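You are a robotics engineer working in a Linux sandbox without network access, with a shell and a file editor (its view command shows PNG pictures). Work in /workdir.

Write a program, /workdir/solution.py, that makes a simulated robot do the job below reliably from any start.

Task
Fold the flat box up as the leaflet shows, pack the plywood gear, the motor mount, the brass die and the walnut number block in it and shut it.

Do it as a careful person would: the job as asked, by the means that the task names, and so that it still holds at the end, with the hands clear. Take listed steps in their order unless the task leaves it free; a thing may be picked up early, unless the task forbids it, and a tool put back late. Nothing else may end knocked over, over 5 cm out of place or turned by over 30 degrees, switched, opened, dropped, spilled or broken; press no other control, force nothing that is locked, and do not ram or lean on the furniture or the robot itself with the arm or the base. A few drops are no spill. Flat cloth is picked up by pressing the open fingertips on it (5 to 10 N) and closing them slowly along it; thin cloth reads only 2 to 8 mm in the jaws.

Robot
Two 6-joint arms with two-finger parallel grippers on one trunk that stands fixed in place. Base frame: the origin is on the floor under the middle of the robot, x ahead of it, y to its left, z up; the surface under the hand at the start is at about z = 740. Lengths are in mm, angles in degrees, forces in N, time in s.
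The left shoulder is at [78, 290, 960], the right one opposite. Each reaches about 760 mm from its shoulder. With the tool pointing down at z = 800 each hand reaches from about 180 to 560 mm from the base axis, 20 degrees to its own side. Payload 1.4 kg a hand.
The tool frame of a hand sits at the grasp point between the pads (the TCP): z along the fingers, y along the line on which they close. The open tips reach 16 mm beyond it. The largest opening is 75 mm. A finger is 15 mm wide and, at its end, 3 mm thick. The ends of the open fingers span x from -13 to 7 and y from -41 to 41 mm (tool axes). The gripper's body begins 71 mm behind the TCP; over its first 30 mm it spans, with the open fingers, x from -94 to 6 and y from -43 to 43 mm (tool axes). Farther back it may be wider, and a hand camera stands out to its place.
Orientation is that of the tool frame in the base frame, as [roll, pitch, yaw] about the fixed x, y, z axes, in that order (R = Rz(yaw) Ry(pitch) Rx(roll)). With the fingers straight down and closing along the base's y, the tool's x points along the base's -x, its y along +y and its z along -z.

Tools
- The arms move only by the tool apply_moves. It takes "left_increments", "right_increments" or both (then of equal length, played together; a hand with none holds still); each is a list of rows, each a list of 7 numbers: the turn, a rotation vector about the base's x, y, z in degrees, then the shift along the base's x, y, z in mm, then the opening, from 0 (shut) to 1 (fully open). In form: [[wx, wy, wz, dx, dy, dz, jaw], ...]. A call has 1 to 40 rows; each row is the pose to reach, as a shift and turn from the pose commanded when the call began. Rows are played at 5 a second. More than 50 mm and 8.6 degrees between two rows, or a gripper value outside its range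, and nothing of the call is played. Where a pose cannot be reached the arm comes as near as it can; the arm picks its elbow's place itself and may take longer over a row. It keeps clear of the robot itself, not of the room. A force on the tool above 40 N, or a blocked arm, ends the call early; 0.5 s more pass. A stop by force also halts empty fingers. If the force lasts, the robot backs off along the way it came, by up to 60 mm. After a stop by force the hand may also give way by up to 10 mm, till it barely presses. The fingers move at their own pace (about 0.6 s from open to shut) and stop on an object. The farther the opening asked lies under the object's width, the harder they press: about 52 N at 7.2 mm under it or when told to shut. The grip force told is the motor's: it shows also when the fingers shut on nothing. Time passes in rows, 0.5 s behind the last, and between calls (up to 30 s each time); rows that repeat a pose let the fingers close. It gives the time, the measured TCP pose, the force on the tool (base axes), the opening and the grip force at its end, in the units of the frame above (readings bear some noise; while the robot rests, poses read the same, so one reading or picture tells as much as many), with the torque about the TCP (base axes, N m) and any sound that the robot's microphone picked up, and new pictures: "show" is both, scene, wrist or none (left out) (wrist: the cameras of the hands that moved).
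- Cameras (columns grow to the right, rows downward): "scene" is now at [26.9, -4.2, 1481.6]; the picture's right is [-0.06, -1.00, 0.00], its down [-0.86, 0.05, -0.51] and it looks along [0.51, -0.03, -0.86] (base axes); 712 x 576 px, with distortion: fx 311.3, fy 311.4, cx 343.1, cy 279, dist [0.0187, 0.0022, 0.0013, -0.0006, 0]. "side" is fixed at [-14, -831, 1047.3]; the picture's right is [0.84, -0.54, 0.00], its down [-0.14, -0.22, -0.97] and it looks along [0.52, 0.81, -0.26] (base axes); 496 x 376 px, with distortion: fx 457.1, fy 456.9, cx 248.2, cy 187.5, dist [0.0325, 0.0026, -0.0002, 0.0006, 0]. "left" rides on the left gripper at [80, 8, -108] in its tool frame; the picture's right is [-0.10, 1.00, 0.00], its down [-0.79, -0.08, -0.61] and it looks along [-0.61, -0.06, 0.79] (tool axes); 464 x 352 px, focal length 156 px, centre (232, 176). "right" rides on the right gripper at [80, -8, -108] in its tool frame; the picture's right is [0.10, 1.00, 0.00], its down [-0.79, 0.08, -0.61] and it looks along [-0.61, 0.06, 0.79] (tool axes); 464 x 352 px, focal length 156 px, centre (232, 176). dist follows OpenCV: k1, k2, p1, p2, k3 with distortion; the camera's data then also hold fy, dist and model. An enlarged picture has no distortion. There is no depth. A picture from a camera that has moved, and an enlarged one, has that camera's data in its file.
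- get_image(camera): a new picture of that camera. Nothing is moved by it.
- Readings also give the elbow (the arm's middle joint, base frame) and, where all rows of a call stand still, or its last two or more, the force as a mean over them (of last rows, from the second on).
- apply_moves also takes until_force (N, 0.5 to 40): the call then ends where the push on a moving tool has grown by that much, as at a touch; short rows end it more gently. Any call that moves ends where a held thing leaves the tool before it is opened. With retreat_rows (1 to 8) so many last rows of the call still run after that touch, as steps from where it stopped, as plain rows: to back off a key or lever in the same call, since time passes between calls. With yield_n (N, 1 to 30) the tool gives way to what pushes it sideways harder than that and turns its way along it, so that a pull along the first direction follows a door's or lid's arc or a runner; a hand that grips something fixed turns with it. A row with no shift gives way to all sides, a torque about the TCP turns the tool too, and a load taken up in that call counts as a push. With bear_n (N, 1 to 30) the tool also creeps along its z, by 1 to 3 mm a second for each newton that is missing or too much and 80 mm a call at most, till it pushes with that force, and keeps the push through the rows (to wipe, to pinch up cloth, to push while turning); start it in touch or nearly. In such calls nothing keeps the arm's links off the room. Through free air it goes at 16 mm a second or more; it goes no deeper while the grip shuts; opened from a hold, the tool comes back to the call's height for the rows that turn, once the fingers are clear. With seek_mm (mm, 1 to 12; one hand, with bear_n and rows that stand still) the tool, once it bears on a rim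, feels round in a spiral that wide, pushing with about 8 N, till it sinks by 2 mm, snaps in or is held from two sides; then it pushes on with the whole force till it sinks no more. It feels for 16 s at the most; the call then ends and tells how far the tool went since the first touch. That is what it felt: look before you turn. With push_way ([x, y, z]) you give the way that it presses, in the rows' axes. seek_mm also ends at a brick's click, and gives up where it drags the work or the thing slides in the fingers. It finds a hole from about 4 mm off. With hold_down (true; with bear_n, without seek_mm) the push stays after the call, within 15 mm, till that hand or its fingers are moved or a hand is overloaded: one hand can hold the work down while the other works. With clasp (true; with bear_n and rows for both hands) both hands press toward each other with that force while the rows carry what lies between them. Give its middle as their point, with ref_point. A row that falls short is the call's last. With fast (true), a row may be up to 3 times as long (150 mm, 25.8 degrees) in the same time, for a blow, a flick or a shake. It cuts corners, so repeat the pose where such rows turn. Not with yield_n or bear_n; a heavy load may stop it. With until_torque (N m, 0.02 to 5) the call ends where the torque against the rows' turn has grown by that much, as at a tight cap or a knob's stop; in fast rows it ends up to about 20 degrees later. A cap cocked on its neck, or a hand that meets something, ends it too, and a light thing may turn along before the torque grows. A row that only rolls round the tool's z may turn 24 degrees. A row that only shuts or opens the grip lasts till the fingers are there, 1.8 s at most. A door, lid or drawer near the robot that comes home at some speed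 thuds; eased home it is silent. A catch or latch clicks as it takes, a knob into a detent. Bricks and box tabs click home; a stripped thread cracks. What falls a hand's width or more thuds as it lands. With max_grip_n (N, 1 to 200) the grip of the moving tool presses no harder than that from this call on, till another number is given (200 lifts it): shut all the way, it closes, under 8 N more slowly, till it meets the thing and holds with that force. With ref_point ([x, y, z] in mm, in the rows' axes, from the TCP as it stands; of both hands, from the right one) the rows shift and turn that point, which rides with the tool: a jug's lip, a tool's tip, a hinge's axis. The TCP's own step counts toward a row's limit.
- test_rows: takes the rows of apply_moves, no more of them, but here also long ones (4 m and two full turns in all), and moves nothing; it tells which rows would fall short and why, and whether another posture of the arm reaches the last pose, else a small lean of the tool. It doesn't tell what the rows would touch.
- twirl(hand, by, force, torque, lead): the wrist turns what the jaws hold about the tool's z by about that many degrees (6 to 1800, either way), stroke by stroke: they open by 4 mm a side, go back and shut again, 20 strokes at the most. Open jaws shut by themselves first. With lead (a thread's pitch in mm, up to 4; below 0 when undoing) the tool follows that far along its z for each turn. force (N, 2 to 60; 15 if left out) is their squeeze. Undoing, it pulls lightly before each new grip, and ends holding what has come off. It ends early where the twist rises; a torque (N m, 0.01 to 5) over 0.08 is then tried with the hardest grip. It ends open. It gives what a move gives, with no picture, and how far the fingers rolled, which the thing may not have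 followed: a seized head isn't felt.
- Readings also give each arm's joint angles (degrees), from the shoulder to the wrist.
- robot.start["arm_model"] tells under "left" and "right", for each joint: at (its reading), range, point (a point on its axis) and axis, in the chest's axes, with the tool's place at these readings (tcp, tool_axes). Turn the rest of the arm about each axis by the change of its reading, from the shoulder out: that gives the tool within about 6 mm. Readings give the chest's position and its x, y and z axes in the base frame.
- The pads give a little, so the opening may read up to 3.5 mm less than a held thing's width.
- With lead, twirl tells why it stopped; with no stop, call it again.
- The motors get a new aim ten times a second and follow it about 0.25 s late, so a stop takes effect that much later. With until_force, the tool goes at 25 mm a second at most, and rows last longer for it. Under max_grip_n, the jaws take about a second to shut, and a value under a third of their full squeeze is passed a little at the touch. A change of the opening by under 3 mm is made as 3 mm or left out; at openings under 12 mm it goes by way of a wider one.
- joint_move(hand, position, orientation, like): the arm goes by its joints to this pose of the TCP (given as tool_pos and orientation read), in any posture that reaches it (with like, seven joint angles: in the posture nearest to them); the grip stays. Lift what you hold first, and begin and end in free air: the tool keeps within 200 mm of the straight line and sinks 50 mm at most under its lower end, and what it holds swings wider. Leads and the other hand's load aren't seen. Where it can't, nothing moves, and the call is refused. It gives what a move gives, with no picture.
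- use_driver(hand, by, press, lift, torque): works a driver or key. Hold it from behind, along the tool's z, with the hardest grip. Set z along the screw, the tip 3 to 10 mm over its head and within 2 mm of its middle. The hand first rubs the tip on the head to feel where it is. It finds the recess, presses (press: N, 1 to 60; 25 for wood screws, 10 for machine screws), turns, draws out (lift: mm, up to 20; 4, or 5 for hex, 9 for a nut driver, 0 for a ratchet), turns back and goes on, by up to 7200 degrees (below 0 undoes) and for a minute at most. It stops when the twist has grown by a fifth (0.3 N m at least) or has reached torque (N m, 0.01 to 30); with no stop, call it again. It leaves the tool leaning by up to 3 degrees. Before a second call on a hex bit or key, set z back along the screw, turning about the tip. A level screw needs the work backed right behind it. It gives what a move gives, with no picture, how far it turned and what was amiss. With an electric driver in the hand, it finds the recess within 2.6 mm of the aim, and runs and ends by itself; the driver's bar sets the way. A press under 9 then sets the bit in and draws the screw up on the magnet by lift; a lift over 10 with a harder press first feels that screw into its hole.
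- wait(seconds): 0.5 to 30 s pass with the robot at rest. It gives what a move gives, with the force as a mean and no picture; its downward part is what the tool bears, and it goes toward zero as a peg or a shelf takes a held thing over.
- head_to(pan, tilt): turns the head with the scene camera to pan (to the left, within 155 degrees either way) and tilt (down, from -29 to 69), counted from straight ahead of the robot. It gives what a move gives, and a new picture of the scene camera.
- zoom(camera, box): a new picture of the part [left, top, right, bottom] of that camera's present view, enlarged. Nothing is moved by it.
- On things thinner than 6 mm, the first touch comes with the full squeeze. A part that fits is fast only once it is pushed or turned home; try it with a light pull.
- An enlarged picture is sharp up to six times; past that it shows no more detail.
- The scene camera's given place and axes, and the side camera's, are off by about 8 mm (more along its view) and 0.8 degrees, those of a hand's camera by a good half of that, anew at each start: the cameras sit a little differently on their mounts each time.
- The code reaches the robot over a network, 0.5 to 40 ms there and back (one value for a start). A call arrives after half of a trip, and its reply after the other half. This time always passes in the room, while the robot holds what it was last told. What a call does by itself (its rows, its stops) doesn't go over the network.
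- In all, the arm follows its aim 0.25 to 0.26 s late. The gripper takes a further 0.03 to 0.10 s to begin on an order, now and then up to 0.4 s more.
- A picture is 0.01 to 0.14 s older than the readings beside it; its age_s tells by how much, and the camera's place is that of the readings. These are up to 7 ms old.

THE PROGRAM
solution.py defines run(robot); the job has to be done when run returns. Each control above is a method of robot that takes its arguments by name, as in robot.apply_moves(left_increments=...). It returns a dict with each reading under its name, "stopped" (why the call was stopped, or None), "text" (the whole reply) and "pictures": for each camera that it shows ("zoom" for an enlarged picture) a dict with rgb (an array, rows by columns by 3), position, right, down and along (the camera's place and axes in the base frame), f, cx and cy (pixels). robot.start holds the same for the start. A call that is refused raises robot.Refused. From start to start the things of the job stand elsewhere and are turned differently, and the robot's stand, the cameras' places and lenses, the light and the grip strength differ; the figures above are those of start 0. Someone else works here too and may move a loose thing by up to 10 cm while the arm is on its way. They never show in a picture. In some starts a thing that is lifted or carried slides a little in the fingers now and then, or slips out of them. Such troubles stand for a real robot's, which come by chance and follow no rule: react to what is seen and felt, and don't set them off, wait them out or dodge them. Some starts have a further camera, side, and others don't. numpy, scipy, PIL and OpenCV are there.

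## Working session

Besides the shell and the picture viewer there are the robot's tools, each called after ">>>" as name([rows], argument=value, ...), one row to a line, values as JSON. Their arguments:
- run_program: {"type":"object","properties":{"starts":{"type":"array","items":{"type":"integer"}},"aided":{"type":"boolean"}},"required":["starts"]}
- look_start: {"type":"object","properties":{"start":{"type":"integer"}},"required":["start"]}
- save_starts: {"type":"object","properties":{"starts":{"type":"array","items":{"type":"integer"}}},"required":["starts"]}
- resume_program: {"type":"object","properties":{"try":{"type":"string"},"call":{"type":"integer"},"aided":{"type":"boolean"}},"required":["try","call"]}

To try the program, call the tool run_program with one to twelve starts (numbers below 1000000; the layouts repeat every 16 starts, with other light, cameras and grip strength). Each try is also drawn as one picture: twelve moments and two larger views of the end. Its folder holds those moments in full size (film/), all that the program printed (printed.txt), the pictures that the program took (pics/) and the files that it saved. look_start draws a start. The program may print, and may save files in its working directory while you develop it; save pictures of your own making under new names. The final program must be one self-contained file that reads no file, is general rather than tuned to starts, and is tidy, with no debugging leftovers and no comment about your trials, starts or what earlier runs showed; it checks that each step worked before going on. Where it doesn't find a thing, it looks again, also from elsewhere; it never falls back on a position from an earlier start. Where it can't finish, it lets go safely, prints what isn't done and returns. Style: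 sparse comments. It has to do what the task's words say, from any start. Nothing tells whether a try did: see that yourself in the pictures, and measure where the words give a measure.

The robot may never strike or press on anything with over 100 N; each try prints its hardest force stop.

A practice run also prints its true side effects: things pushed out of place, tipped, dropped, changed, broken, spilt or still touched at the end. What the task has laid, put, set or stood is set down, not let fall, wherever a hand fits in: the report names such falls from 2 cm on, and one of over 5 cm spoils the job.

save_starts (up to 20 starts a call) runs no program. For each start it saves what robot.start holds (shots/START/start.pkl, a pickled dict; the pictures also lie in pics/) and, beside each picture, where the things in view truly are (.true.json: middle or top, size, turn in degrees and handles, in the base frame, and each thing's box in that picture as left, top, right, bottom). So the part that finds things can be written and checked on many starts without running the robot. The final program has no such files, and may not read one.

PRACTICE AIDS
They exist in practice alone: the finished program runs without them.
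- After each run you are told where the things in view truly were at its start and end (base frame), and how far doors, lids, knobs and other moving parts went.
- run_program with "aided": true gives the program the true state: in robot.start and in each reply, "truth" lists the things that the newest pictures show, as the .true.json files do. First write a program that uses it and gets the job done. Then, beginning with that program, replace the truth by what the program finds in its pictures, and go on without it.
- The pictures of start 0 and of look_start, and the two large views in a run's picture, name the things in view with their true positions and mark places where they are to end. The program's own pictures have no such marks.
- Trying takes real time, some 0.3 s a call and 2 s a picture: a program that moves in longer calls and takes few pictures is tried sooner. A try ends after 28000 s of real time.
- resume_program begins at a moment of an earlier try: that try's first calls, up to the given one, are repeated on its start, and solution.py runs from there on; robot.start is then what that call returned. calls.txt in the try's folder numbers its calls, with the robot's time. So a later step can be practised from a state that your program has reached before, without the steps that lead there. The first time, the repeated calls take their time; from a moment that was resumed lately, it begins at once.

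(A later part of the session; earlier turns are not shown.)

```bash
cd /workdir/dev; cat watch.py; cat belief.py
```

```text
SIDES, WINGS = ('side+', 'side-'), ('wing+', 'wing-')
FRONT_EARS, BACK_EARS = ('front_ear+', 'front_ear-'), ('back_ear+', 'back_ear-')
ROLL = 'front', 'top', 'inner'
GROUPS = [(name,) for name in SIDES] + [('back', 'lid'), ROLL] + [(name,) for name in FRONT_EARS + BACK_EARS + WINGS + ('flap',)]


def rolled(front, fold):
    return {'front': front, 'top': 0.42 * fold, 'inner': 0.58 * fold}


def trial_angles(belief, group):
    """Angles to try for creases that are found together, and what speaks against each beforehand."""
    def round_about(names, least, step, most):
        middle, spread = sum(belief[name] for name in names), max(np.hypot(belief.spread(names[0]), belief.spread(names[-1])) / 1.4, 2)
        reach = max(3.5 * spread, least)
        values = middle + step * np.arange(-(reach // step), reach // step + 1)
        values = values[(values > min(middle, 0) - 7) & (values < max(most, middle + 1))]
        return values, np.minimum(((values - middle) / spread) ** 2 / 2, 4 if spread > 4 else 7)

    if len(group) == 1:
        values, against = round_about(group, 130, 1.5, 125)
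        return {group[0]: values}, against
    first, against_first = round_about(group[:1], 12, 2.5 if group == ROLL else 1.5, 97)
    second, against_second = round_about(group[1:], 12, 4 if group == ROLL else 2, 186 if group == ROLL else 97)
    first, second = (a.ravel() for a in np.meshgrid(first, second, indexing='ij'))
    against = np.add.outer(against_first, against_second).ravel()
    if group == ROLL:  # once the front wall has sprung back, so has its fold
        return rolled(first, second), against + 99 * ((first < 70) & (second > 120))
    return dict(zip(group, (first, second))), against


def view_stroke(angles, targets, seed, crease=None):
    """Poses from which a hand's camera sees points of the box's frame, and if asked, how a crease stands."""
    R, rng = leanings(55, 700, seed)[0], np.random.default_rng(seed)
    distance = rng.uniform(190, 430, (len(R), 1))
    eyes = targets[rng.integers(len(targets), size=len(R))] - R @ ry(-14)[:, 2] * distance
    T = poses_of(R, eyes - R @ CAMERA_IN_TOOL['left'][:3, 3])
    cost = (distance[:, 0] - 190) / 50
    if crease:
        poses, names = panel_poses(np.eye(4), angles), [crease, 'inner'] if crease in ROLL else [crease]
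        points, along = rim_points(poses, names)
        moved = rim_points(panel_poses(np.eye(4), {**angles, crease: angles[crease] + 1}), names)[0] - points
        rays = points - eyes[:, None]
        shown = nearest_card(poses, eyes, points + 0 * rays) > 0.97
        gain = (shown * np.abs((np.cross(rays, along) * moved).sum(-1)) / (rays * rays).sum(-1)).sum(1)
        cost = 16 * (1 - gain / (gain.max() + 1e-9))
    stroke = Stroke(T[:, None], 0, shapes_of(angles, [{}]), cost=cost)
    keep = (card_gap(stroke.T[:, 0, :3, 3], panel_poses(np.eye(4), angles)) > 50) & (stroke.T[:, 0, 2, 3] > 90)
    stroke.T, stroke.slack, stroke.cost = stroke.T[keep], stroke.slack[keep], stroke.cost[keep]
    return stroke


class Watcher(Mover):
    """Keeps track of the box, the parts and the room."""
    in_sight = True

    def __init__(self, robot):
        super().__init__(robot)
        self.views, self.glances, self.wanted, self.last_seen = [], 0, tuple(PARTS), {}
        self.wide, *self.first_views = (self.view(name, robot.start['pictures'][name]) for name in ('scene', 'left', 'right'))

    def part_pose(self, name):
        return self.room.blocks[name][0]

    def set_part(self, name, T):
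        T = pose(self.belief.box()[:3, :3], T[:3, 3]) if name in ROUND else T
        self.room.blocks[name] = T, PARTS[name] * (-0.5, -0.5, 0), PARTS[name] * (0.5, 0.5, 1)
        self.last_seen[name] = T[:3, 3]
        for other, block in list(self.room.blocks.items()):
            if other.startswith('thing') and np.linalg.norm(block[0][:3, 3] - T[:3, 3]) < 20:
                del self.room.blocks[other]

    def close_up(self, points):
        """The scene camera's picture, enlarged round these points."""
        px = self.wide.project(points)
        middle = np.clip((px.min(0) + px.max(0)) / 2, 0, self.wide.size)
        half = np.array(self.wide.size) * np.clip((np.ptp(px, axis=0) / self.wide.size).max() * 0.58, 1 / 12, 0.5)
        middle = np.clip(middle, half, self.wide.size - half)
        return self.zoomed('scene', np.r_[middle - half, middle + half])

    def fit(self, view, reaches=(10, 6, 4, 3)):
        """Updates the belief with a picture, unless the two can't be brought to agree."""
        belief = self.belief
        before = belief.x.copy(), belief.P.copy()
        belief.observe(view, belief.sure(), reaches)
        said = rim_evidence(view, belief.panels(), belief.sure())
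        if (said == -1).sum() < 12 + 0.45 * (said > 0.3).sum():
            return True
        belief.x, belief.P = before
        view.T = belief.camera(view, belief[view.name])
        return False

    def locate(self):
        """Finds the box anywhere on the table."""
        belief = self.belief
        before = belief.x.copy(), belief.P.copy()
        self.wide.T = belief.camera(self.wide, belief['scene'])
        place, match = find_box(self.wide, belief.angles(), belief['box'][:2])
        belief.put_box(place, 15, 4)
        if match > 0.4 and self.fit(self.wide):
            self.views = []
            return True
        belief.x, belief.P = before
        return False

    def look(self, *cameras):
        """Updates the belief with new pictures, and gives whether the box was found in them."""
        found = True
        for name in cameras:
            view = self.close_up(rim_points(self.belief.panels(), PANELS)[0][0]) if name == 'scene' else self.picture(name)
            self.belief.loosen(0.5, 0.1)
            if not self.fit(view, (14, 8, 4, 3)):
                self.wide = self.picture('scene')
                self.locate()
                view.T = self.belief.camera(view, self.belief[name])
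                found &= self.fit(view)
            self.views = self.views[-4:] + [view]
        for group in GROUPS:
            self.gauge(group)
        return found

    def gauge(self, group):
        """Tries angles for these creases on the pictures taken since the box was last touched."""
        belief = self.belief
        vague = [name for name in belief.vague() if name not in group]
        if hangs_from(group[0], vague) or group[0] in FRONT_EARS and belief['front'] > 30 and not set(group) & set(belief.vague()):
            return
        names = [name for name in PANELS if hangs_from(name, group) and not hangs_from(name, vague)]
        trials, against = trial_angles(belief, group)
        poses = panel_poses(belief.box(), {**belief.angles(), **trials})
        score = sum(rim_evidence(view, poses, names).sum(1) for view in self.views) - against
        best, points = score.argmax(), rim_points(poses, names)[0]
        others = np.linalg.norm(points - points[best], axis=-1).max(1) > 7
        clear = score[best] - score[others].max() > 5
        bar = 0.8 * score[best] if np.linalg.norm(points[best] - points[against.argmin()], axis=-1).max() < 30 else 0
        if set(group) & set(belief.vague()) or clear and others[against.argmin()] and score[against < 1.2].max() < bar:
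            for name in group:
                if clear:
                    belief.expect(name, trials[name][best], 2.5)
                belief.guess[name] = trials[name][best]
            if clear:
                for view in self.views:
                    belief.observe(view, names, (3, 3))

    def disturb(self, changes={}, shift=3):
        """The box has been touched; changes gives the expected angle and spread of the creases worked on."""
        belief, self.views = self.belief, []
        belief.loosen(shift, shift / 3)
        for name in CREASES:
            if name in changes:
                belief.expect(name, *changes[name])
            elif abs(belief[name]) > 4 or PANELS[name][0] in changes:
                belief.expect(name, belief[name], max(belief.spread(name), 2))

    def glance(self, targets, crease=None, sides=tuple(SIGN), used=()):
        """Brings a hand's camera to where it sees these points, by a short move or, to calibrate, in a posture unlike those used."""
        self.glances += 1
        ways = self.room.ways(view_stroke(self.belief.angles(), np.reshape(targets, (-1, 3)), self.glances, crease), self.belief.box(), sides, 60)

        def merit(way):
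            move = np.abs((way.q[0] - self.arms[way.side].q) * (1.2, 1.2, 1, 0.8, 0.8, 0.7)).max()
            novelty = min([np.linalg.norm((way.q[0] - q) * (2, 1, 1, 1, 1.3, 0.6)) for q in used], default=0)
            return way.score - move / 14 + min(novelty, 100) / 4 - 4 * (arms_gap(self.balls(OTHER[way.side]), way.balls).min() < 30)

        for way in sorted(ways, key=merit, reverse=True)[:8]:
            if arms_gap(self.balls(OTHER[way.side]), way.balls).min() >= 30 or self.park(OTHER[way.side], way.balls):
                if self.try_go(way.side, way.q[0], 0):
                    return way.side

    def measure(self, side):
        """Looks until it is known how every crease stands, or takes the best guess."""
        belief = self.belief
        self.in_sight = self.look(side, 'scene')
        if not self.in_sight:
            for side in SIGN:
                self.park(side, parks=PARKS[::-1])
            self.in_sight = self.look('scene')
        for turn in range(9):
            vague = [group for group in GROUPS if set(group) & set(belief.vague())]
            if not vague:
                return
            crease = 'inner' if vague[0] == ROLL else vague[0][-1]
            angles = {**belief.angles(), **{name: belief.guess.get(name, belief[name]) for name in vague[0]}}
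            side = self.glance(rim_points(panel_poses(np.eye(4), angles), [crease])[0][0].mean(0), crease)
            if side:
                self.look(side)
            if turn % 3 == 2 and set(vague[0]) & set(belief.vague()):
                self.settle_for(vague[0])
        self.settle_for(belief.vague())

    def settle_for(self, names):
        for name in names:
            self.belief.expect(name, self.belief.guess.get(name, self.belief[name]), 3.9)

    def calibrate(self, side, count):
        """Pictures of the box from many postures tell how the arm and its camera truly stand."""
        spots = np.array([(u, v, 0) for u in (-200, -100, 0, 80, 150) for v in (-70, 0, 70)])
        spots, used = spots[apply(self.belief.box(), spots)[:, 0] > 230], []
        for _ in range(count):
            if self.glance(spots, sides=[side], used=used):
                used.append(self.arms[side].q)
                first = self.belief.P[self.belief.parts[side], self.belief.parts[side]].diagonal()[3] > 3
                self.fit(self.picture(side), (24, 14, 8, 4, 3) if first else (16, 8, 4, 3))

    def map_room(self, views):
        for view in views:
            view.T = self.belief.camera(view, self.belief['scene'])
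        self.room.table, self.room.blocks = find_table(views)
        leaflet, shown = find_leaflet(views, self.room.table)
        if shown > 0.1:
            self.room.blocks['leaflet'] = leaflet
        for view in views[::-1]:
            self.map_things(view)

    def map_things(self, view):
        """Notes the loose things that have gone from their places and those that have come into view."""
        blocks = self.room.blocks
        for name, block in list(blocks.items()):
            if block[2][2] < 40 and name != 'leaflet' and is_gone(view, block):
                del blocks[name]
        for name in self.wanted:
            if name not in blocks:
                self.spot(name, view, (450, 0), 750, 0.75)
        known = [apply(T, outline(name)) for name, T in self.belief.panels().items()]
        for block in find_things(view, self.room.table, known + [top_of(blocks[name]) for name in ['leaflet', *PARTS] if name in blocks]):
            near = [name for name in blocks if name.startswith('thing') and block_gap(apply(inv(blocks[name][0]), block[0][:3, 3]), *blocks[name][1:]) < 10]
            if not near or block[2][:2].prod() > blocks[near[0]][2][:2].prod():
                blocks[near[0] if near else 'thing %d' % (self.glances + len(blocks) * 1000)] = block

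    def check_things(self):
        self.wide = self.picture('scene')
        self.map_things(self.wide)

    def spot(self, name, view, near, span, least=0.7):
        """Looks for a part in a picture, on the table or on the card."""
        T, match = find_part(view, name, near, span)
        if match < least or self.room.inset(T[:3, 3]) < 0:
            return False
        if card_gap(T[:3, 3], self.belief.panels()) < 3:
            T = find_part(view, name, T[:3, 3], 8, TABLE_Z + CARD)[0]
        self.set_part(name, T)
        return True

    def survey(self):
        """Finds everything and calibrates the arms, with looks past each arm in turn."""
        self.belief.put_box((350, 0, 0), 30, 5)
        if not self.locate():
            raise Trouble('the flat box is not to be seen')
        views = [self.wide]
        self.map_room(views)
        while self.first_views:
            self.fit(self.first_views.pop(), (24, 14, 8, 4, 3))
        for side in ('left', 'right'):
            self.park(side, parks=PARKS[::-1])
        for side in (None, 'right', 'left'):
            if side:
                self.park(OTHER[side], parks=PARKS[::-1])
                self.calibrate(side, 9)
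            self.wide = self.picture('scene')
            self.fit(self.wide)
            self.look('scene')
            views.append(self.wide)
            self.map_room(views)


OTHER = {'left': 'right', 'right': 'left'}
CAMERA_IN_TOOL = {'left': pose(rz(95.6) @ rx(-37.8), (80, 8, -108)),
                  'right': pose(rz(84.4) @ rx(-37.8), (80, -8, -108))}
# Joint zeros, camera mount, sag per N m, arm mount, play in the gears.
ARM_SPREAD = np.r_[[2.0] * 6, [3.0] * 3, [0.4] * 3, 0.1, 0.15, 0.6, 1.0, [3.0] * 3, [0.5] * 3, [0.12] * 6]
ARM_MEAN = np.r_[np.zeros(12), 0.08, 0.08, 0.7, 1.0, np.zeros(6), [0.08] * 6]


def joint_loads(side, q):
    """Gravity's torque on each joint, roughly, less that of an ordinary posture."""
    shoulder, elbow, pitch, wrist, T = chain(side, q)
    Z = rz(SIGN[side] * q[0])
    across, bend = Z[:, 1], SIGN[side] * (Z @ ry(q[1] + q[2] + q[3]))[:, 0]
    masses = vec(1.2, 1.0, 0.45, 0.4, 0.65) * 0.00981
    centres = np.array([(shoulder + elbow) / 2, (elbow + pitch) / 2, (pitch + wrist) / 2, wrist,
                        wrist + 56 * T[:3, 2]])

    def torque(point, axis, first):
        arm = masses[first:] @ (centres[first:] - point)
        return arm[0] * axis[1] - arm[1] * axis[0]

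    return vec(0, torque(shoulder, across, 0) - 8, torque(elbow, across, 1) - 5, torque(pitch, across, 2),
               torque(wrist, bend, 4), 0)


def true_tool(side, errors, q, lag=np.zeros(6)):
    sag = np.r_[0, errors[12:16], 0] * joint_loads(side, q)
    q = q + errors[:6] + sag + errors[22:28] * np.tanh(3 * lag)
    root = pose(p=arm_root(side))
    return root @ nudge(errors[16:22]) @ inv(root) @ fk(side, q)


class Belief:
    """One Gaussian over the errors of arms and cameras, the box's place and its creases."""
    parts = {'left': slice(0, 28), 'right': slice(28, 56), 'scene': slice(56, 62), 'box': slice(62, 65),
             'creases': slice(65, 65 + len(CREASES))}

    def __init__(self):
        self.guess = {}
        self.x = np.r_[ARM_MEAN, ARM_MEAN, np.zeros(9 + len(CREASES))]
        self.P = np.diag(np.r_[ARM_SPREAD, ARM_SPREAD, 5, 5, 9, 0.7, 0.7, 0.7, 30, 30, 5,
                               np.full(len(CREASES), 0.02)] ** 2)

    def __getitem__(self, name):
        if name in CREASES:
            return self.x[65 + CREASES.index(name)]
        return self.x[self.parts[name]]

    def box(self):
        return box_pose(*self['box'])

    def angles(self):
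        least = [-40 if 'ear' in name else -self['back'] if name == 'lid' else 0 for name in CREASES]
        return dict(zip(CREASES, np.maximum(self['creases'], least)))

    def panels(self):
        return panel_poses(self.box(), self.angles())

    def spread(self, name):
        i = 65 + CREASES.index(name)
        return np.sqrt(self.P[i, i])

    def expect(self, name, angle, spread):
        i = 65 + CREASES.index(name)
        self.x[i] = self.guess[name] = angle
        self.P[i, :] = self.P[:, i] = 0
        self.P[i, i] = spread ** 2

    def vague(self):
        return [name for name in CREASES if self.spread(name) > 4]

    def sure(self):
        """The panels whose place is known."""
        return [name for name in PANELS if not hangs_from(name, self.vague())]

    def put_box(self, place, shift, turn):
        self.x[62:65] = place
        self.P[62:65, :] = self.P[:, 62:65] = 0
        self.loosen(shift, turn)

    def loosen(self, shift, turn):
        self.P[62:65, 62:65] += np.diag(vec(shift, shift, turn) ** 2)

    def camera(self, view, errors):
        if view.name == 'scene':
            return view.told @ nudge(errors)
        return true_tool(view.name, errors, view.q, view.lag) @ CAMERA_IN_TOOL[view.name] @ nudge(errors[6:12])

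    def observe(self, view, names, reaches=(10, 6, 4, 3)):
        """Updates the belief with the box's outline in a picture. Gives the count of points that fit."""
        own = np.arange(len(self.x))[self.parts[view.name]]
        loose = [i for i in range(62, len(self.x)) if self.P[i, i] > 0.05 ** 2]
        n = len(self.x)
        jitter = vec(0.5, 0.5, 0.4, 0.1, 0.1, 0.1) * (0.3 if view.name == 'scene' else 1)
        prior = np.zeros((n + 6, n + 6))
        prior[:n, :n], prior[n:, n:] = np.linalg.inv(self.P), np.diag(jitter ** -2)
        x0 = np.r_[self.x, np.zeros(6)]
        x = x0.copy()
        poses_at = lambda x: panel_poses(box_pose(*x[62:65]), dict(zip(CREASES, x[65:n])))
        for reach in reaches:
            mount = self.camera(view, x[own])
            view.T, poses = mount @ nudge(x[n:]), poses_at(x)
            found = match_rims(view, poses, reach, names)
            e = rim_errors(view, view.T, poses, found)
            J = np.zeros((len(e), n + 6))
            for k, d in enumerate(np.eye(6) * 0.01):
                J[:, n + k] = (rim_errors(view, view.T @ nudge(d), poses, found) - e) / 0.01
            for i, d in zip(own, np.eye(len(own)) * 0.01):
                D = inv(mount) @ self.camera(view, x[own] + d)
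                J[:, i] = J[:, n:] @ np.r_[D[:3, 3], np.degrees([D[2, 1], D[0, 2], D[1, 0]])] / 0.01
            for i in loose:
                J[:, i] = (rim_errors(view, view.T, poses_at(x + np.eye(n + 6)[i] * 0.01), found) - e) / 0.01
            step = np.zeros(n + 6)
            for scale in np.geomspace(reach, max(reach / 3.5, 0.8), 6):
                w = 0.4 / max(reach / 3.5, 0.8) ** 2 / (1 + ((e + J @ step) / scale) ** 2) ** 2
                H = J.T @ (J * w[:, None]) + prior
                step = -np.linalg.solve(H, J.T @ (w * e) + prior @ (x - x0))
            x += step
        view.T, view.found = self.camera(view, x[own]) @ nudge(x[n:]), found
        view.surprise = (x - x0) @ prior @ (x - x0)
        self.x, self.P = x[:n], np.linalg.inv(H)[:n, :n]
        return int((np.abs(e + J @ step) < 1).sum())
```

```bash
cd /workdir/dev; cat pack.py; cat main.py
```

```text
# Room for the parts in the box's frame, clear of the ears, the wings and the flap.
CELLS = [(u, v, CARD / 2) for u in (-38, 22) for v in (-36, 36)]
OPEN_BOX = {**dict.fromkeys(CREASES, 88), 'back': 38, 'lid': 0}
PACKING_LOW, PACKING_HIGH = vec(-75, -77, -99), vec(60, 77, 99)


def grasp_poses(places, yaws, pitch):
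    """Tool poses [place, yaw] for gripping a part whose underside lies at these places."""
    tip = np.asarray(places, float)[:, None] + (10 + 3 * abs(np.sin(np.radians(pitch)))) * UP
    return tip_poses(turns(2, yaws) @ ry(pitch) @ DOWN, tip) @ pose(p=(0, 0, 7))


def rake_stroke(angles, name, part, pulls):
    """The shut fingers reach out over a part, hook its far edge or its hole, and draw it along the table."""
    R, half = leanings(66, 30000, 4)[0], PARTS[name] / 2
    pull = pulls[np.arange(len(R)) % len(pulls)]
    way = pull / np.linalg.norm(pull, axis=1, keepdims=True)
    outward = -(R[:, :2, 2] * way[:, :2]).sum(1) > np.maximum(0.87 * np.linalg.norm(R[:, :2, 2], axis=1), 0.3)
    R, pull, way = R[outward], pull[outward], way[outward] @ part[:3, :3]
    beyond = 12 + (half[0] + 0 * way[:, 0] if name in ROUND else (half[:2] / (np.abs(way[:, :2]) + 1e-6)).min(1))
    beyond[::2] *= name != 'motor mount'
    tip = -way * beyond[:, None]
    points = SHUT_FINGERS @ np.swapaxes(part[:3, :3].T @ R, 1, 2) + tip[:, None]
    radius = np.hypot(points[..., 0], points[..., 1])
    over = radius < half[0] + 2 if name in ROUND else (np.abs(points[..., :2]) < half[:2]).all(-1) & (radius > 11 * (name == 'motor mount'))
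    depth = np.minimum(np.where(over, points[..., 2], 99).min(1) - lowest_tip(R), 11)
    T = tip_poses(R, apply(part, tip + (2 * half[2] - depth - lowest_tip(R))[:, None] * UP))
    T = np.stack([lifted(T, z * UP + k * pull) for z, k in ((50, 0), (9, 0), (3, 0), (0, 0), (0, 0), (0, 1), (0, 1), (6, 0.9), (50, 0.9))], 1)
    cost = (11 - depth) / 2 + 10 * (1 - np.abs(way).max(1)) * (name not in ROUND) - np.linalg.norm(pull, axis=1) / 15
    return Stroke(T[depth > 3], 0, shapes_of(angles, [{}]), [0, 0, 0, 0, 2, 2, 2, 0, 0], (), cost[depth > 3])


def descent(T):
    return [lifted(T, z * UP) for z in (9, 5, 2, 0, 0)]


def part_rim(name):
    half = PARTS[name] / 2
    if name in ROUND:
        return turns(2, np.arange(0, 360, 30))[:, :, 0] * half[0]
    return half * np.array([(x, y, 0) for x in (-1, 0, 1) for y in (-1, 0, 1)])


def arm_reach(points):
    return np.min([np.linalg.norm((points - arm_root(side))[..., :2], axis=-1) for side in SIGN], 0)


class Packer(Folder):
    placed = False

    def is_packed(self, name):
        return name in self.room.blocks and block_gap(
            apply(inv(self.belief.box()) @ self.part_pose(name), part_rim(name)), PACKING_LOW, PACKING_HIGH).max() < 0

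    def picks(self, name, box, angles):
        """Ways of gripping a part, for each tilt of the hand and each of the part's widths."""
        shapes = shapes_of(angles, [{}])
        for pitch in (0, 12, -12, 24, -24, 35, -35, 45, -45):
            for width, yaws in ([(PARTS[name][0], np.arange(0, 360, 7.5))] if name in ROUND else zip(PARTS[name][1::-1], ((0, 180), (90, 270)))):
                T = inv(box) @ self.part_pose(name) @ grasp_poses([(0, 0, 0)], yaws, pitch)[0]
                stroke = Stroke(np.stack([hover(T, 75), T], 1), min(width + 22, 75), shapes, 0, ('base',), abs(pitch) / 7 + width / 15)
                yield pitch, width, self.room.ways(stroke, box, touched=(name,))

    def transfer_ways(self, name, places, cost, goal=None):
        """The best ways of taking a part and of putting it at any of these places, square to the box.
        With a goal, the hand must get at it again when the box stands open there."""
        box, best = self.belief.box(), (-np.inf, None)
        now = panel_poses(np.eye(4), self.belief.angles())
        later = now if goal is None else panel_poses(inv(box) @ goal, OPEN_BOX)
        shapes = {key: np.stack([now[key]] * 3 + [later[key]]) for key in PANELS}
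        yaws = np.arange(0, 360, 22.5 if name in ROUND else 90)
        for pitch, width, picks in self.picks(name, box, self.belief.angles()):
            if not picks or picks[0].score + 14 < best[0]:
                continue
            rims = part_rim(name) @ np.swapaxes(box[:3, :3] @ turns(2, yaws + 90 * (width > PARTS[name][1])), 1, 2)
            gap = self.room.gap(places[:, None, None] + rims + 5 * UP, (name,)).min(-1)
            T = lifted(grasp_poses(apply(inv(box), places), yaws, pitch)[gap > 3], 0.5 * UP)
            costs = (cost[:, None] + np.maximum(12 - gap, 0) / 2)[gap > 3]
            openings = np.minimum(width + vec(10, 10, 10, 10 if goal is None else 28), 75)
            stroke = Stroke(np.stack([hover(T, 90), hover(T, 30), T, T], 1), openings, shapes, 0, ('base',), costs + abs(pitch) / 7)
            for put in self.room.ways(stroke, box, sorted({pick.side for pick in picks}), touched=(name,)):
                pick = next(pick for pick in picks if pick.side == put.side)
                if pick.score + put.score > best[0]:
                    best = pick.score + put.score, (pick, put)
        return best[1]

    def close_in(self, name, way):
        """Brings the hand over a part and gives how the part is seen to lie from there, compared with what was thought."""
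        self.make_room(way)
        self.go(way)
        thought = self.part_pose(name)
        if not (self.spot(name, self.picture(way.side), thought[:3, 3], 30, max(0.6 - 0.1 * self.tries['miss', name], 0.4))
                or self.spot(name, self.close_up(thought[:3, 3] + vec(120, 120, 0) * [[1], [-1]]), thought[:3, 3], 110)):
            del self.room.blocks[name]
            self.tries['miss', name] += 1
            raise Mishap('the %s is not where it was' % name)
        seen = min((self.part_pose(name) @ pose(rz(a)) for a in (0, 180)), key=lambda T: strides(T, thought, 1, 1))
        seen = pose(thought[:3, :3], seen[:3, 3]) if name in ROUND else seen
        if strides(seen, thought, 18, 14) > 1:
            raise Mishap('the %s has been moved' % name)
        return seen @ inv(thought)

    def transfer(self, name, pick, put, packing):
        side, arm, box = pick.side, self.arms[pick.side], self.belief.box()
        width, grasp = put.opening[0] - 10, inv(self.part_pose(name)) @ box @ pick.T[1]
        T = self.close_in(name, pick) @ box @ pick.T
        self.follow(side, [T[0], *descent(T[1])], pick.opening[0], max_grip_n=200)
        self.play({side: [T[1]] * 5}, {side: 0})
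        del self.room.blocks[name]
        self.carried = side, T[1]
        holding = lambda: width - 8 < arm.width < width + 4
        if not holding():
            raise Mishap('the %s is not in the jaws' % name)
        self.follow(side, T[0])
        self.make_room(put)
        self.go(put, opening=0)
        if packing:
            self.look(side)
        T = (self.belief.box() if packing else box) @ put.T
        self.follow(side, [T[1], *descent(T[2])], mm=12)
        if not holding():
            raise Mishap('the %s has slipped' % name)
        self.carried = None
        self.set_part(name, lifted(T[2] @ inv(grasp), -0.5 * UP))
        self.play({side: [T[2]] * 4}, {side: put.opening[0] / 75})
        self.follow(side, T[[1, 0]])
        self.spot(name, self.picture(side), self.part_pose(name)[:3, 3], 25)

    def rake_way(self, name):
        """A way of drawing a part that is too far off toward the robot."""
        box, T = self.belief.box(), self.part_pose(name)
        pulls = np.concatenate([turns(2, np.arange(0, 360, 10))[:, :, 0] * length for length in (30, 65)])
        rims = apply(T, part_rim(name)) + 9 * UP + pulls[:, None]
        free = (np.minimum(self.room.gap(rims, (name,)), card_gap(rims, self.belief.panels())) > 8) & (self.room.inset(rims) > 8)
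        gain = (arm_reach(T[:3, 3]) - arm_reach(T[:3, 3] + pulls)) / np.linalg.norm(pulls, axis=1)
        if len(pulls := pulls[free.all(1) & (gain > 0.7)]):
            stroke = rake_stroke(self.belief.angles(), name, inv(box) @ T, pulls @ box[:3, :3])
            return next(iter(self.room.ways(stroke, box, touched=(name,))), None)

    def rake(self, name, way):
        T = self.belief.box() @ way.T
        T = self.close_in(name, way) @ T
        self.follow(way.side, T, 0, way.pushes, mm=8)
        place = self.part_pose(name)[:3, 3] + (T[5] - T[4])[:3, 3] / 2
        del self.room.blocks[name]
        self.spot(name, self.picture(way.side), place, 55, 0.6)

    def handle(self, action, name, way, *more):
        self.tries['handle', name] += 1
        if self.tries['handle', name] > 16:
            raise Trouble('the %s can not be brought to its place' % name)
        try:
            action(name, way, *more)
        except Mishap:
            if self.carried and self.arms[way.side].width < 20:
                self.last_seen[name] = self.arms[way.side].tool()[:3, 3] * (1, 1, 0) + TABLE_Z * UP
            self.withdraw()
            self.disturb()
            self.measure(way.side)
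        self.seek()

    def seek(self):
        """Looks for the parts that are missing, with the arms in other places each time."""
        for turn in range(8):
            self.check_things()
            for name in PARTS:
                for near in (self.belief.box()[:3, 3], self.last_seen.get(name, vec(600, 0, TABLE_Z))):
                    if name not in self.room.blocks and turn:
                        self.spot(name, self.close_up(near + vec(170, 170, 0) * [[1], [-1]]), near, 220)
            missing = [name for name in PARTS if name not in self.room.blocks]
            if not missing:
                return
            side = self.glance(apply(inv(self.belief.box()), self.last_seen.get(missing[0], vec(550, 100, TABLE_Z))) * (turn % 4 > 1)) if turn % 2 else None
            if side:
                self.spot(missing[0], self.picture(side), self.arms[side].tool()[:3, 3], 250)
            else:
                for side in SIGN:
                    self.park(side, parks=np.roll(PARKS[::-1], -turn, 0))
        raise Trouble('the %s is not to be seen' % missing[0])

    def set_aside(self, name, goal, plans, shunned=UP):
        """Puts a part at a handy place on the table where there is room left, well away from a shunned point."""
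        spots = plan_grid((450, 0), (280, 700), 14, TABLE_Z).reshape(-1, 3)
        distance = np.linalg.norm(spots - self.part_pose(name)[:3, 3], axis=1)
        keep = (self.room.inset(spots) > 42) & (arm_reach(spots) < 600) & (spots[:, 0] > 230) & (distance > 40)
        keep &= (np.linalg.norm(spots - shunned, axis=1) > 200) & (self.room.gap(spots + 160 * UP) > 105)
        spots, distance = spots[keep], distance[keep]
        room = np.minimum(self.room_left(spots + 3 * UP, goal, plans) - 50, self.room.gap(spots + 5 * UP, (name,)) - 46)
        cost = distance / 100 + np.maximum(25 - room, 0) / 6 + np.maximum(arm_reach(spots) - 530, 0) / 10
        order = [i for i in np.argsort(cost) if room[i] > 0]
        order = order[:6] + order[6:200:10]
        if ways := order and self.transfer_ways(name, spots[order], cost[order], goal):
            self.handle(self.transfer, name, *ways, False)
        return bool(ways)

    def draw_nearer(self, name):
        if way := arm_reach(self.part_pose(name)[:3, 3]) > 540 and self.rake_way(name):
            self.handle(self.rake, name, way)
        return bool(way)

    def bring_near(self, name, goal, plans=()):
        return self.set_aside(name, goal, plans) or self.draw_nearer(name)

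    def pack_one(self, name):
        shifts = np.array([(du, dv, 0) for du in (-5, 0, 5) for dv in (-6, 0, 6)])
        places = apply(self.belief.box(), (np.array(CELLS)[:, None] + shifts).reshape(-1, 3))
        if ways := self.transfer_ways(name, places, np.tile(np.linalg.norm(shifts, axis=1) / 3, len(CELLS))):
            self.handle(self.transfer, name, *ways, True)
        return bool(ways)

    def nearest_first(self, names):
        return sorted(names, key=lambda name: arm_reach(self.part_pose(name)[:3, 3]))

    def pack(self):
        self.seek()
        while left := self.nearest_first(name for name in PARTS if not self.is_packed(name)):
            if any(map(self.pack_one, left)) or any(self.bring_near(name, self.belief.box()) for name in left):
                self.room.margin = 10
            elif self.room.margin > 0:
                self.room.margin -= 5
            else:
                raise Trouble('the %s can not be reached' % left[0])

    def carry_way(self, goal):
        box, angles = self.belief.box(), self.belief.angles()
        path = np.array([blend(box, goal, t) for t in (0, 0, 0, 0.25, 0.5, 0.75, 1, 1, 1)])
        rims = rim_points(panel_poses(path[2:7], angles), PANELS)[0][:, ::2]
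        gaps = self.room.gap(rims).min(1)
        if gaps[1:].min() < min(gaps[0] - 2, 10):
            return None
        strokes = [carry_stroke(angles, name, roll) for name in SIDES if angles[name] > 55 for roll in (-10, 5)] or [slide_stroke(angles)]
        return max((way for stroke in strokes for way in self.room.ways(stroke, path)), key=lambda way: way.score, default=None)

    def places_for_box(self):
        """Poses in front of the robot at which the box's base is on the table and the blank clear of everything, the likely ones first."""
        x, y, heading = (a.ravel() for a in np.meshgrid(np.arange(320, 500, 20), np.arange(-240, 120, 20), np.arange(50, 111, 6)))
        boxes = poses_of(turns(2, heading), np.c_[x, y, 0 * x + FLOOR_Z])
        corners = outline('base') @ np.swapaxes(boxes[:, :3, :3], 1, 2) + boxes[:, None, :3, 3]
        gap = self.room.gap(rim_points(panel_poses(boxes, self.belief.angles()), PANELS)[0][:, ::4]).min(1)
        inset = self.room.inset(corners).min(1)
        cost = np.hypot(np.hypot((x - 400) / 35, (y + 70) / 70), (heading - 82) / 12) + np.maximum(70 - gap, 0) / 30 + np.maximum(25 - inset, 0) / 20
        return [boxes[i] for i in np.argsort(cost) if gap[i] > 15 and inset[i] > -5]

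    def best_places(self, urgency):
        """Poses for the box, with the ways of carrying it there and of as many coming steps as can be done there."""
        coming, found, hard = coming_steps(self.belief.angles(), self.tries), [], []
        here = self.belief.box()
        for count, box in enumerate([here] + self.places_for_box()[:240]):
            most = max([len(plans) for _, _, plans, _ in found], default=1)
            if any(i < most and not self.plan(coming[i][1], box) for i in hard):
                continue
            carry = box is here or self.carry_way(box)
            plans = list(takewhile(bool, (self.plan(choices, box) for _, choices in coming))) if carry else []
            if carry and len(plans) < len(coming):
                hard = [len(plans)] + [i for i in hard if i != len(plans)]
            if plans:
                scores = [min(plan[0] / (len(plan) - 1), 8) for plan in plans]
                found.append((10 * len(plans) + min(scores) + np.mean(scores) + urgency * scores[0] + 2 * (box is here), box, plans, carry))
            if sum(len(plans) == len(coming) for _, _, plans, _ in found) >= 5:
                break
        return sorted(found, key=lambda item: -item[0])

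    def room_left(self, points, goal, ways):
        """How far points just above the table are from the box on its way to a goal, and from the hands on theirs."""
        box, angles = self.belief.box(), self.belief.angles()
        gaps = [card_gap(points, panel_poses(blend(box, goal, t), angles)) for t in np.linspace(0, 1, 6)]
        for way in ways:
            step, ball = np.nonzero(way.balls[..., 2] - RADII < TABLE_Z + 30)
            gaps.append((np.linalg.norm(points[:, None, :2] - way.balls[step, ball, :2], axis=-1) - RADII[ball]).min(1, initial=999))
        return np.min(gaps, 0)

    def is_far(self, name, goal):
        """Whether a part would be hard to grip with the box standing open at a goal."""
        with self.room.without(set(PARTS) - {name}):
            return arm_reach(self.part_pose(name)[:3, 3]) > 600 and not any(
                picks and picks[0].score > -13 for *_, picks in self.picks(name, goal, OPEN_BOX))

    def clear_for(self, goal, ways):
        """Sets aside the parts that would be in the way of the box or the hands, and fetches those that would be out of reach."""
        in_way = lambda name: self.room_left(apply(self.part_pose(name), part_rim(name)) + 3 * UP, goal, ways).min() < 12
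        while due := self.nearest_first(name for name in self.wanted if in_way(name) or self.is_far(name, goal)):
            place = self.part_pose(due[0])[:3, 3]
            crowd = [name for name in self.nearest_first(PARTS) if 0 < np.linalg.norm(self.part_pose(name)[:3, 3] - place) < 190]
            if not any(self.bring_near(name, goal, ways) for name in due) and not any(self.set_aside(name, goal, ways, place) for name in crowd):
                break
        return not any(map(in_way, self.wanted))

    def relocate(self, step):
        """Sets aside the parts that are in the way and slides the box to where the hands can get at this step and those after it."""
        self.tries['relocate', step] += 1
        if self.tries['relocate', step] > 5:
            raise Trouble('there is no place where the hands can get at the box')
        if self.wanted:
            self.seek()
        with self.room.without(PARTS):
            places = self.best_places(self.tries['relocate', step] ** 2 / 2)
        for _, goal, plans, carry in places[:6]:
            ways = [way for plan in plans for way in plan[1:]] + [carry] * (carry is not True)
            if self.clear_for(goal, ways) and (way := carry is True or self.carry_way(goal)):
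                if way is not True:
                    self.attempt(self.carry, {side: (self.belief[side], 5) for side in SIDES if self.belief[side] > 55}, way, goal)
                self.placed = strides(self.belief.box(), goal, 25, 7) < 1
                return

    def fold_up(self):
        while steps := next_steps(self.belief.angles(), self.tries):
            if is_latched(self.belief.angles()) and self.clicks < 2 and self.tries['roll', 'front'] < 3:
                steps = [('roll', 'front')]
            ready = self.placed or steps[0][1] in SIDES or self.tries['relocate', steps[0]] > 1
            if not (ready and self.take(steps)):
                self.relocate(steps[0])

    def close(self):
        self.wanted, step = (), ('shut', 'lid')
        for name in PARTS:
            self.room.blocks.pop(name, None)
        while not is_shut(self.belief.angles()):
            if not self.take([step]):
                self.relocate(step)

    def persist(self, stage):
        """Runs a stage, and takes it up again after a mishap between its steps."""
        for turn in range(7):
            with suppress(Mishap, self.robot.Refused):
                if turn:
                    self.withdraw()
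                    self.disturb()
                    self.measure('right')
                return stage()
        raise Trouble('the arms keep being stopped')


def run(robot):
    worker = Packer(robot)
    stages = [(worker.survey, 'the box is not folded'), (worker.fold_up, 'the box is not folded'),
              (worker.pack, 'the parts are not all packed'), (worker.close, 'the box is not shut')]
    for stage, undone in stages:
        try:
            worker.persist(stage)
        except Exception as trouble:
            print('Not done: %s, because %s.' % (undone, trouble))
            break
    worker.leave()
```

```bash
cd /workdir/dev; cat vision.py | sed -n 1,207p
```

```text
CARD_TINT, TABLE_TINT = 0.47, -0.31


def log_tint(rgb):
    return np.log((rgb[..., 0] + 3) / (rgb[..., 2] + 3))


def log_green(rgb):
    return np.log((rgb[..., 1] + 3) ** 2 / (rgb[..., 0] + 3) / (rgb[..., 2] + 3)) / 2


def between(values, low, high, soft):
    return np.clip(np.minimum(values - low, high - values) / soft + 0.5, 0, 1)


def colour_gains(name, picture):
    """Undoes a camera's colour cast, by the robot's grey and the peaks of card and table."""
    rgb = cv2.blur(picture['rgb'].astype(np.float32), (5, 5))
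    if name == 'scene':
        view = View(picture)
        px = view.project(plan_grid((50, 0), (90, 400), 15, TRUNK[1][2]).reshape(-1, 3))
        grey = rgb[tuple(px[view.inside(px)].astype(int).T[::-1])]
    else:
        grey = rgb[-32:-2:2, 200:270:2].reshape(-1, 3)
    lit = rgb[rgb.mean(2) > 45][::7]
    tint = log_tint(lit)
    tries = np.median(log_tint(grey)) - 0.02 + np.linspace(-0.13, 0.13, 27)
    near = lambda value: np.exp(-0.5 * ((tint - value) / 0.04) ** 2).sum() + 20
    red = tries[np.argmax([near(w + CARD_TINT) * near(w + TABLE_TINT) for w in tries])]
    green = np.median(np.r_[log_green(lit[np.abs(tint - red - TABLE_TINT) < 0.05]) - 0.02, log_green(grey)])
    return np.exp(np.float32([-red / 2, -green, red / 2]))


def plan_grid(centre, half, cell, z):
    xs, ys = (c + cell * np.arange(-(h // cell), h // cell + 1) for c, h in zip(centre, np.broadcast_to(half, 2)))
    return np.stack(np.meshgrid(xs, ys, [z], indexing='ij'), -1)[:, :, 0]


class View:
    def __init__(self, picture, gains=np.float32(1)):
        self.rgb = picture['rgb'].astype(np.float32)
        axes = np.array([picture['right'], picture['down'], picture['along']], float).T
        self.told = self.T = pose(Rotation.from_matrix(axes).as_matrix(), picture['position'])
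        self.f = vec(picture['f'], picture.get('fy', picture['f']))
        self.c = vec(picture['cx'], picture['cy']) - 0.5
        self.dist = picture.get('dist')
        self.size = self.rgb.shape[1::-1]
        soft = np.minimum(cv2.GaussianBlur(self.rgb, (0, 0), 0.7) * gains, 255 * np.min(gains))
        self.tint, self.light, self.warm = log_tint(soft), soft.mean(2), soft[..., 0] - soft[..., 2]
        self.hue = cv2.GaussianBlur(log_green(soft) - 0.11 * self.tint, (0, 0), 1.0)
        self.card = between(self.tint, 0.27, 2, 0.1) * between(self.hue, -0.08, 0.12, 0.02)
        self.table = between(self.tint, -0.6, -0.16, 0.06) * between(self.hue, 0.0, 0.14, 0.02)
        self.slopes = np.dstack([slope for image in (np.log(self.light + 8), 2.5 * self.tint)
                                 for slope in np.gradient(cv2.GaussianBlur(image, (0, 0), 0.9))[::-1]])

    def pixels(self, local):
        xy = local[..., :2] / np.maximum(local[..., 2:], 1.0)
        if self.dist is not None:
            k1, k2, p1, p2 = self.dist[:4]
            x, y = xy[..., 0], xy[..., 1]
            r2 = np.minimum(x * x + y * y, 4.0)
            gain = 1 + k1 * r2 + k2 * r2 * r2
            xy = np.stack([x * gain + 2 * p1 * x * y + p2 * (r2 + 2 * x * x),
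                           y * gain + p1 * (r2 + 2 * y * y) + 2 * p2 * x * y], -1)
        return xy * self.f + self.c

    def project(self, points):
        local = apply(inv(self.T), points)
        return np.where(local[..., 2:] > 15, self.pixels(local), -99)

    def inside(self, px, margin=2):
        return ((px >= margin) & (px <= np.array(self.size) - 1 - margin)).all(-1)

    def sample(self, image, px):
        rows = np.float32(px.reshape(-1, *px.shape[-2:]))
        return cv2.remap(image, rows[..., 0], rows[..., 1], cv2.INTER_LINEAR).reshape(px.shape[:-1] + image.shape[2:])

    def fill(self, mask, corners, value, scale=1):
        local, kept = apply(inv(self.T), corners), []
        for a, b in zip(local, np.roll(local, -1, 0)):
            if a[2] > 15:
                kept.append(a)
            if (a[2] > 15) != (b[2] > 15):
                kept.append(a + (b - a) * (15 - a[2]) / (b[2] - a[2]))
        if len(kept) > 2:
            px = (self.pixels(np.array(kept)) + 0.5) * scale - 0.5
            cv2.fillPoly(mask, [np.int32(np.round(px * 16))], value, shift=4)

    def silhouette(self, poses, scale=3):
        mask = np.zeros((self.size[1] * scale, self.size[0] * scale), np.uint8)
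        for name, T in poses.items():
            for z in (-CARD / 2, 0, CARD / 2):
                self.fill(mask, apply(T, outline(name, z)), 1, scale)
        return mask


def match_rims(view, poses, reach, names):
    """Pairs points on the box's outline with the nearest card-to-table edge across it."""
    mask = view.silhouette(poses)
    covered = lambda px: view.sample(mask, (px + 0.5) * 3 - 0.5) > 0
    steps = np.arange(-reach - 3, reach + 3.01, 0.5)
    found = {}
    for name in names:
        points, along = RIMS[name]
        T = inv(view.T) @ poses[name]
        px = view.pixels(apply(T, points))
        tangent = view.pixels(apply(T, points + along)) - px
        normal = tangent[:, ::-1] * (1, -1) / (np.linalg.norm(tangent, axis=1)[:, None] + 1e-9)
        rise = ((view.pixels(apply(T, points + UP * CARD / 2)) - px) * normal).sum(1)
        gap = (np.abs(rise) + 1.0)[:, None]
        ahead, behind = covered(px + normal * gap), covered(px - normal * gap)
        sign = np.where(ahead, -1.0, 1.0)
        rim = points + UP * CARD / 2 * np.sign(rise * sign)[:, None]
        normal = normal * sign[:, None]
        px = view.pixels(apply(T, rim))
        keep = (ahead != behind) & view.inside(px, 4) & (apply(T, rim)[:, 2] > 40)
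        keep &= ~covered(px + normal * 3.5) & covered(px - normal * 3)
        if not keep.any():
            continue
        rim, px, normal = rim[keep], px[keep], normal[keep]
        line = px[:, None] + normal[:, None] * steps[:, None]
        warm, tint = view.sample(view.warm, line), view.sample(view.tint, line)
        drop = warm[:, 4:-8] - warm[:, 8:-4]
        valid = (tint[:, :-12] > CARD_TINT - 0.2) & (tint[:, 12:] < TABLE_TINT + 0.22)
        valid &= view.inside(line[:, :-12], 0) & view.inside(line[:, 12:], 0)
        score = drop * valid / (1 + (steps[6:-6] / reach) ** 2)
        best = score.argmax(1)
        rows = np.flatnonzero(score.max(1) > 4)
        if not len(rows):
            continue
        window = best[rows, None] + np.arange(1, 12)
        fall = np.maximum(warm[rows[:, None], window - 1] - warm[rows[:, None], window + 1], 0) ** 2
        shift = (fall * steps[window]).sum(1) / (fall.sum(1) + 1e-9)
        found[name] = rim[rows], normal[rows], px[rows] + normal[rows] * shift[:, None]
    return found


def rim_errors(view, T, poses, found):
    back = inv(T)
    errors = [((view.pixels(apply(back @ poses[name], rim)) - seen) * normal).sum(1)
              for name, (rim, normal, seen) in found.items()]
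    return np.concatenate(errors) if errors else np.zeros(0)


def nudge(x):
    return pose(rot(x[3:6]), x[:3])


def rim_points(poses, names):
    """Points on the rims of these panels and the rims' directions there."""
    frames = np.broadcast_arrays(*[poses[name] for name in names])
    turned = [np.stack(RIMS[name], 0)[:, None] @ np.swapaxes(T.reshape(-1, 4, 4)[:, :3, :3], 1, 2) for name, T in zip(names, frames)]
    return (np.concatenate([p + T[..., None, :3, 3] for (p, _), T in zip(turned, frames)], 1),
            np.concatenate([along for _, along in turned], 1))


def rim_evidence(view, poses, names):
    """What a picture says of each point on these panels' rims [shape, point]: above 0 for it, below 0 against it."""
    points, along = rim_points(poses, names)
    eye = view.T[:3, 3]
    distance = np.linalg.norm(points - eye, axis=-1)
    across = np.cross(points - eye, along)
    length = np.linalg.norm(across, axis=-1)
    across /= length[..., None] + 1e-9
    off = across * (3 + 1.6 * distance / view.f[0])[..., None]
    probes = np.stack([points - off, points, points + off])
    depth = np.minimum(nearest_card(poses, eye, probes), 9)
    covered, depth = depth[::2] < 9, (depth - 1) * distance
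    px = view.project(probes)
    card, table = view.sample(view.card, px) > 0.5, view.sample(view.table, px) > 0.5
    shown = (depth[1] > -5) & (np.abs(depth[0] + depth[2]) > 2.5) & (length > 0.35 * distance) & view.inside(px).all(0)
    wrong = np.where(covered, table[::2], card[::2]).any(0)
    veiled = (covered & ~card[::2]).any(0) | ~card.any(0)
    tangent = view.project(points + along) - px[1]
    tangent /= np.linalg.norm(tangent, axis=-1)[..., None] + 1e-9
    slopes = view.sample(view.slopes, view.project(np.stack([points + k * across for k in (-1.4, 0, 1.4)])))
    slopes = slopes.reshape(slopes.shape[:-1] + (2, 2))
    lengthwise = slopes[..., 0] * tangent[..., None, 0] + slopes[..., 1] * tangent[..., None, 1]
    crosswise = slopes[..., 0] * tangent[..., None, 1] - slopes[..., 1] * tangent[..., None, 0]
    edge = np.maximum(np.abs(crosswise) - 2 * np.abs(lengthwise), 0).sum(-1).mean(0)
    value = edge / (edge + 0.07) * 1.5 - 0.35 + 0.3 * (~covered & table[::2]).any(0)
    facing = np.concatenate([np.abs(seen_from(poses[name], eye[None])[..., 2]) + np.zeros((len(points), len(RIMS[name][0]))) for name in names], 1)
    value = np.minimum(value, value * np.clip(5 * facing / distance, 0.3, 1))  # a panel seen edge-on shares its edge with others
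    return shown * np.where(wrong, -1, np.where(veiled, 0, value))


def find_box(view, angles, near):
    """The box's place and heading in a wide view, and how well it fits. Its walls are taken to look as they would from near."""
    cell, eye = 5.0, view.T[:3, 3]
    grid = plan_grid((400, 0), (750, 950), cell, FLOOR_Z)
    px = view.project(grid)
    card = view.sample(view.card, px)
    votes = card - view.sample(view.table, px) - 0.15 * (1 - card)
    best = (-np.inf,)
    for heading in range(-180, 180, 3):
        shape = np.zeros((161, 161), np.uint8)
        for name, T in panel_poses(box_pose(*near, heading), angles).items():
            rays = apply(T, outline(name)) - eye
            corners = (eye + rays * (FLOOR_Z - eye[2]) / rays[:, 2:])[:, :2] - near
            cv2.fillPoly(shape, [np.int32((corners[:, ::-1] / cell + 80) * 16)], 1, shift=4)
        template = 2.0 * shape - cv2.dilate(shape, np.ones((11, 11), np.uint8))
        score = cv2.matchTemplate(np.float32(votes), np.float32(template), cv2.TM_CCORR)
        i, j = np.unravel_index(score.argmax(), score.shape)
        best = max(best, (score[i, j] / shape.sum(), *grid[i + 80, j + 80, :2], heading))
    return vec(*best[1:]), best[0]
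```

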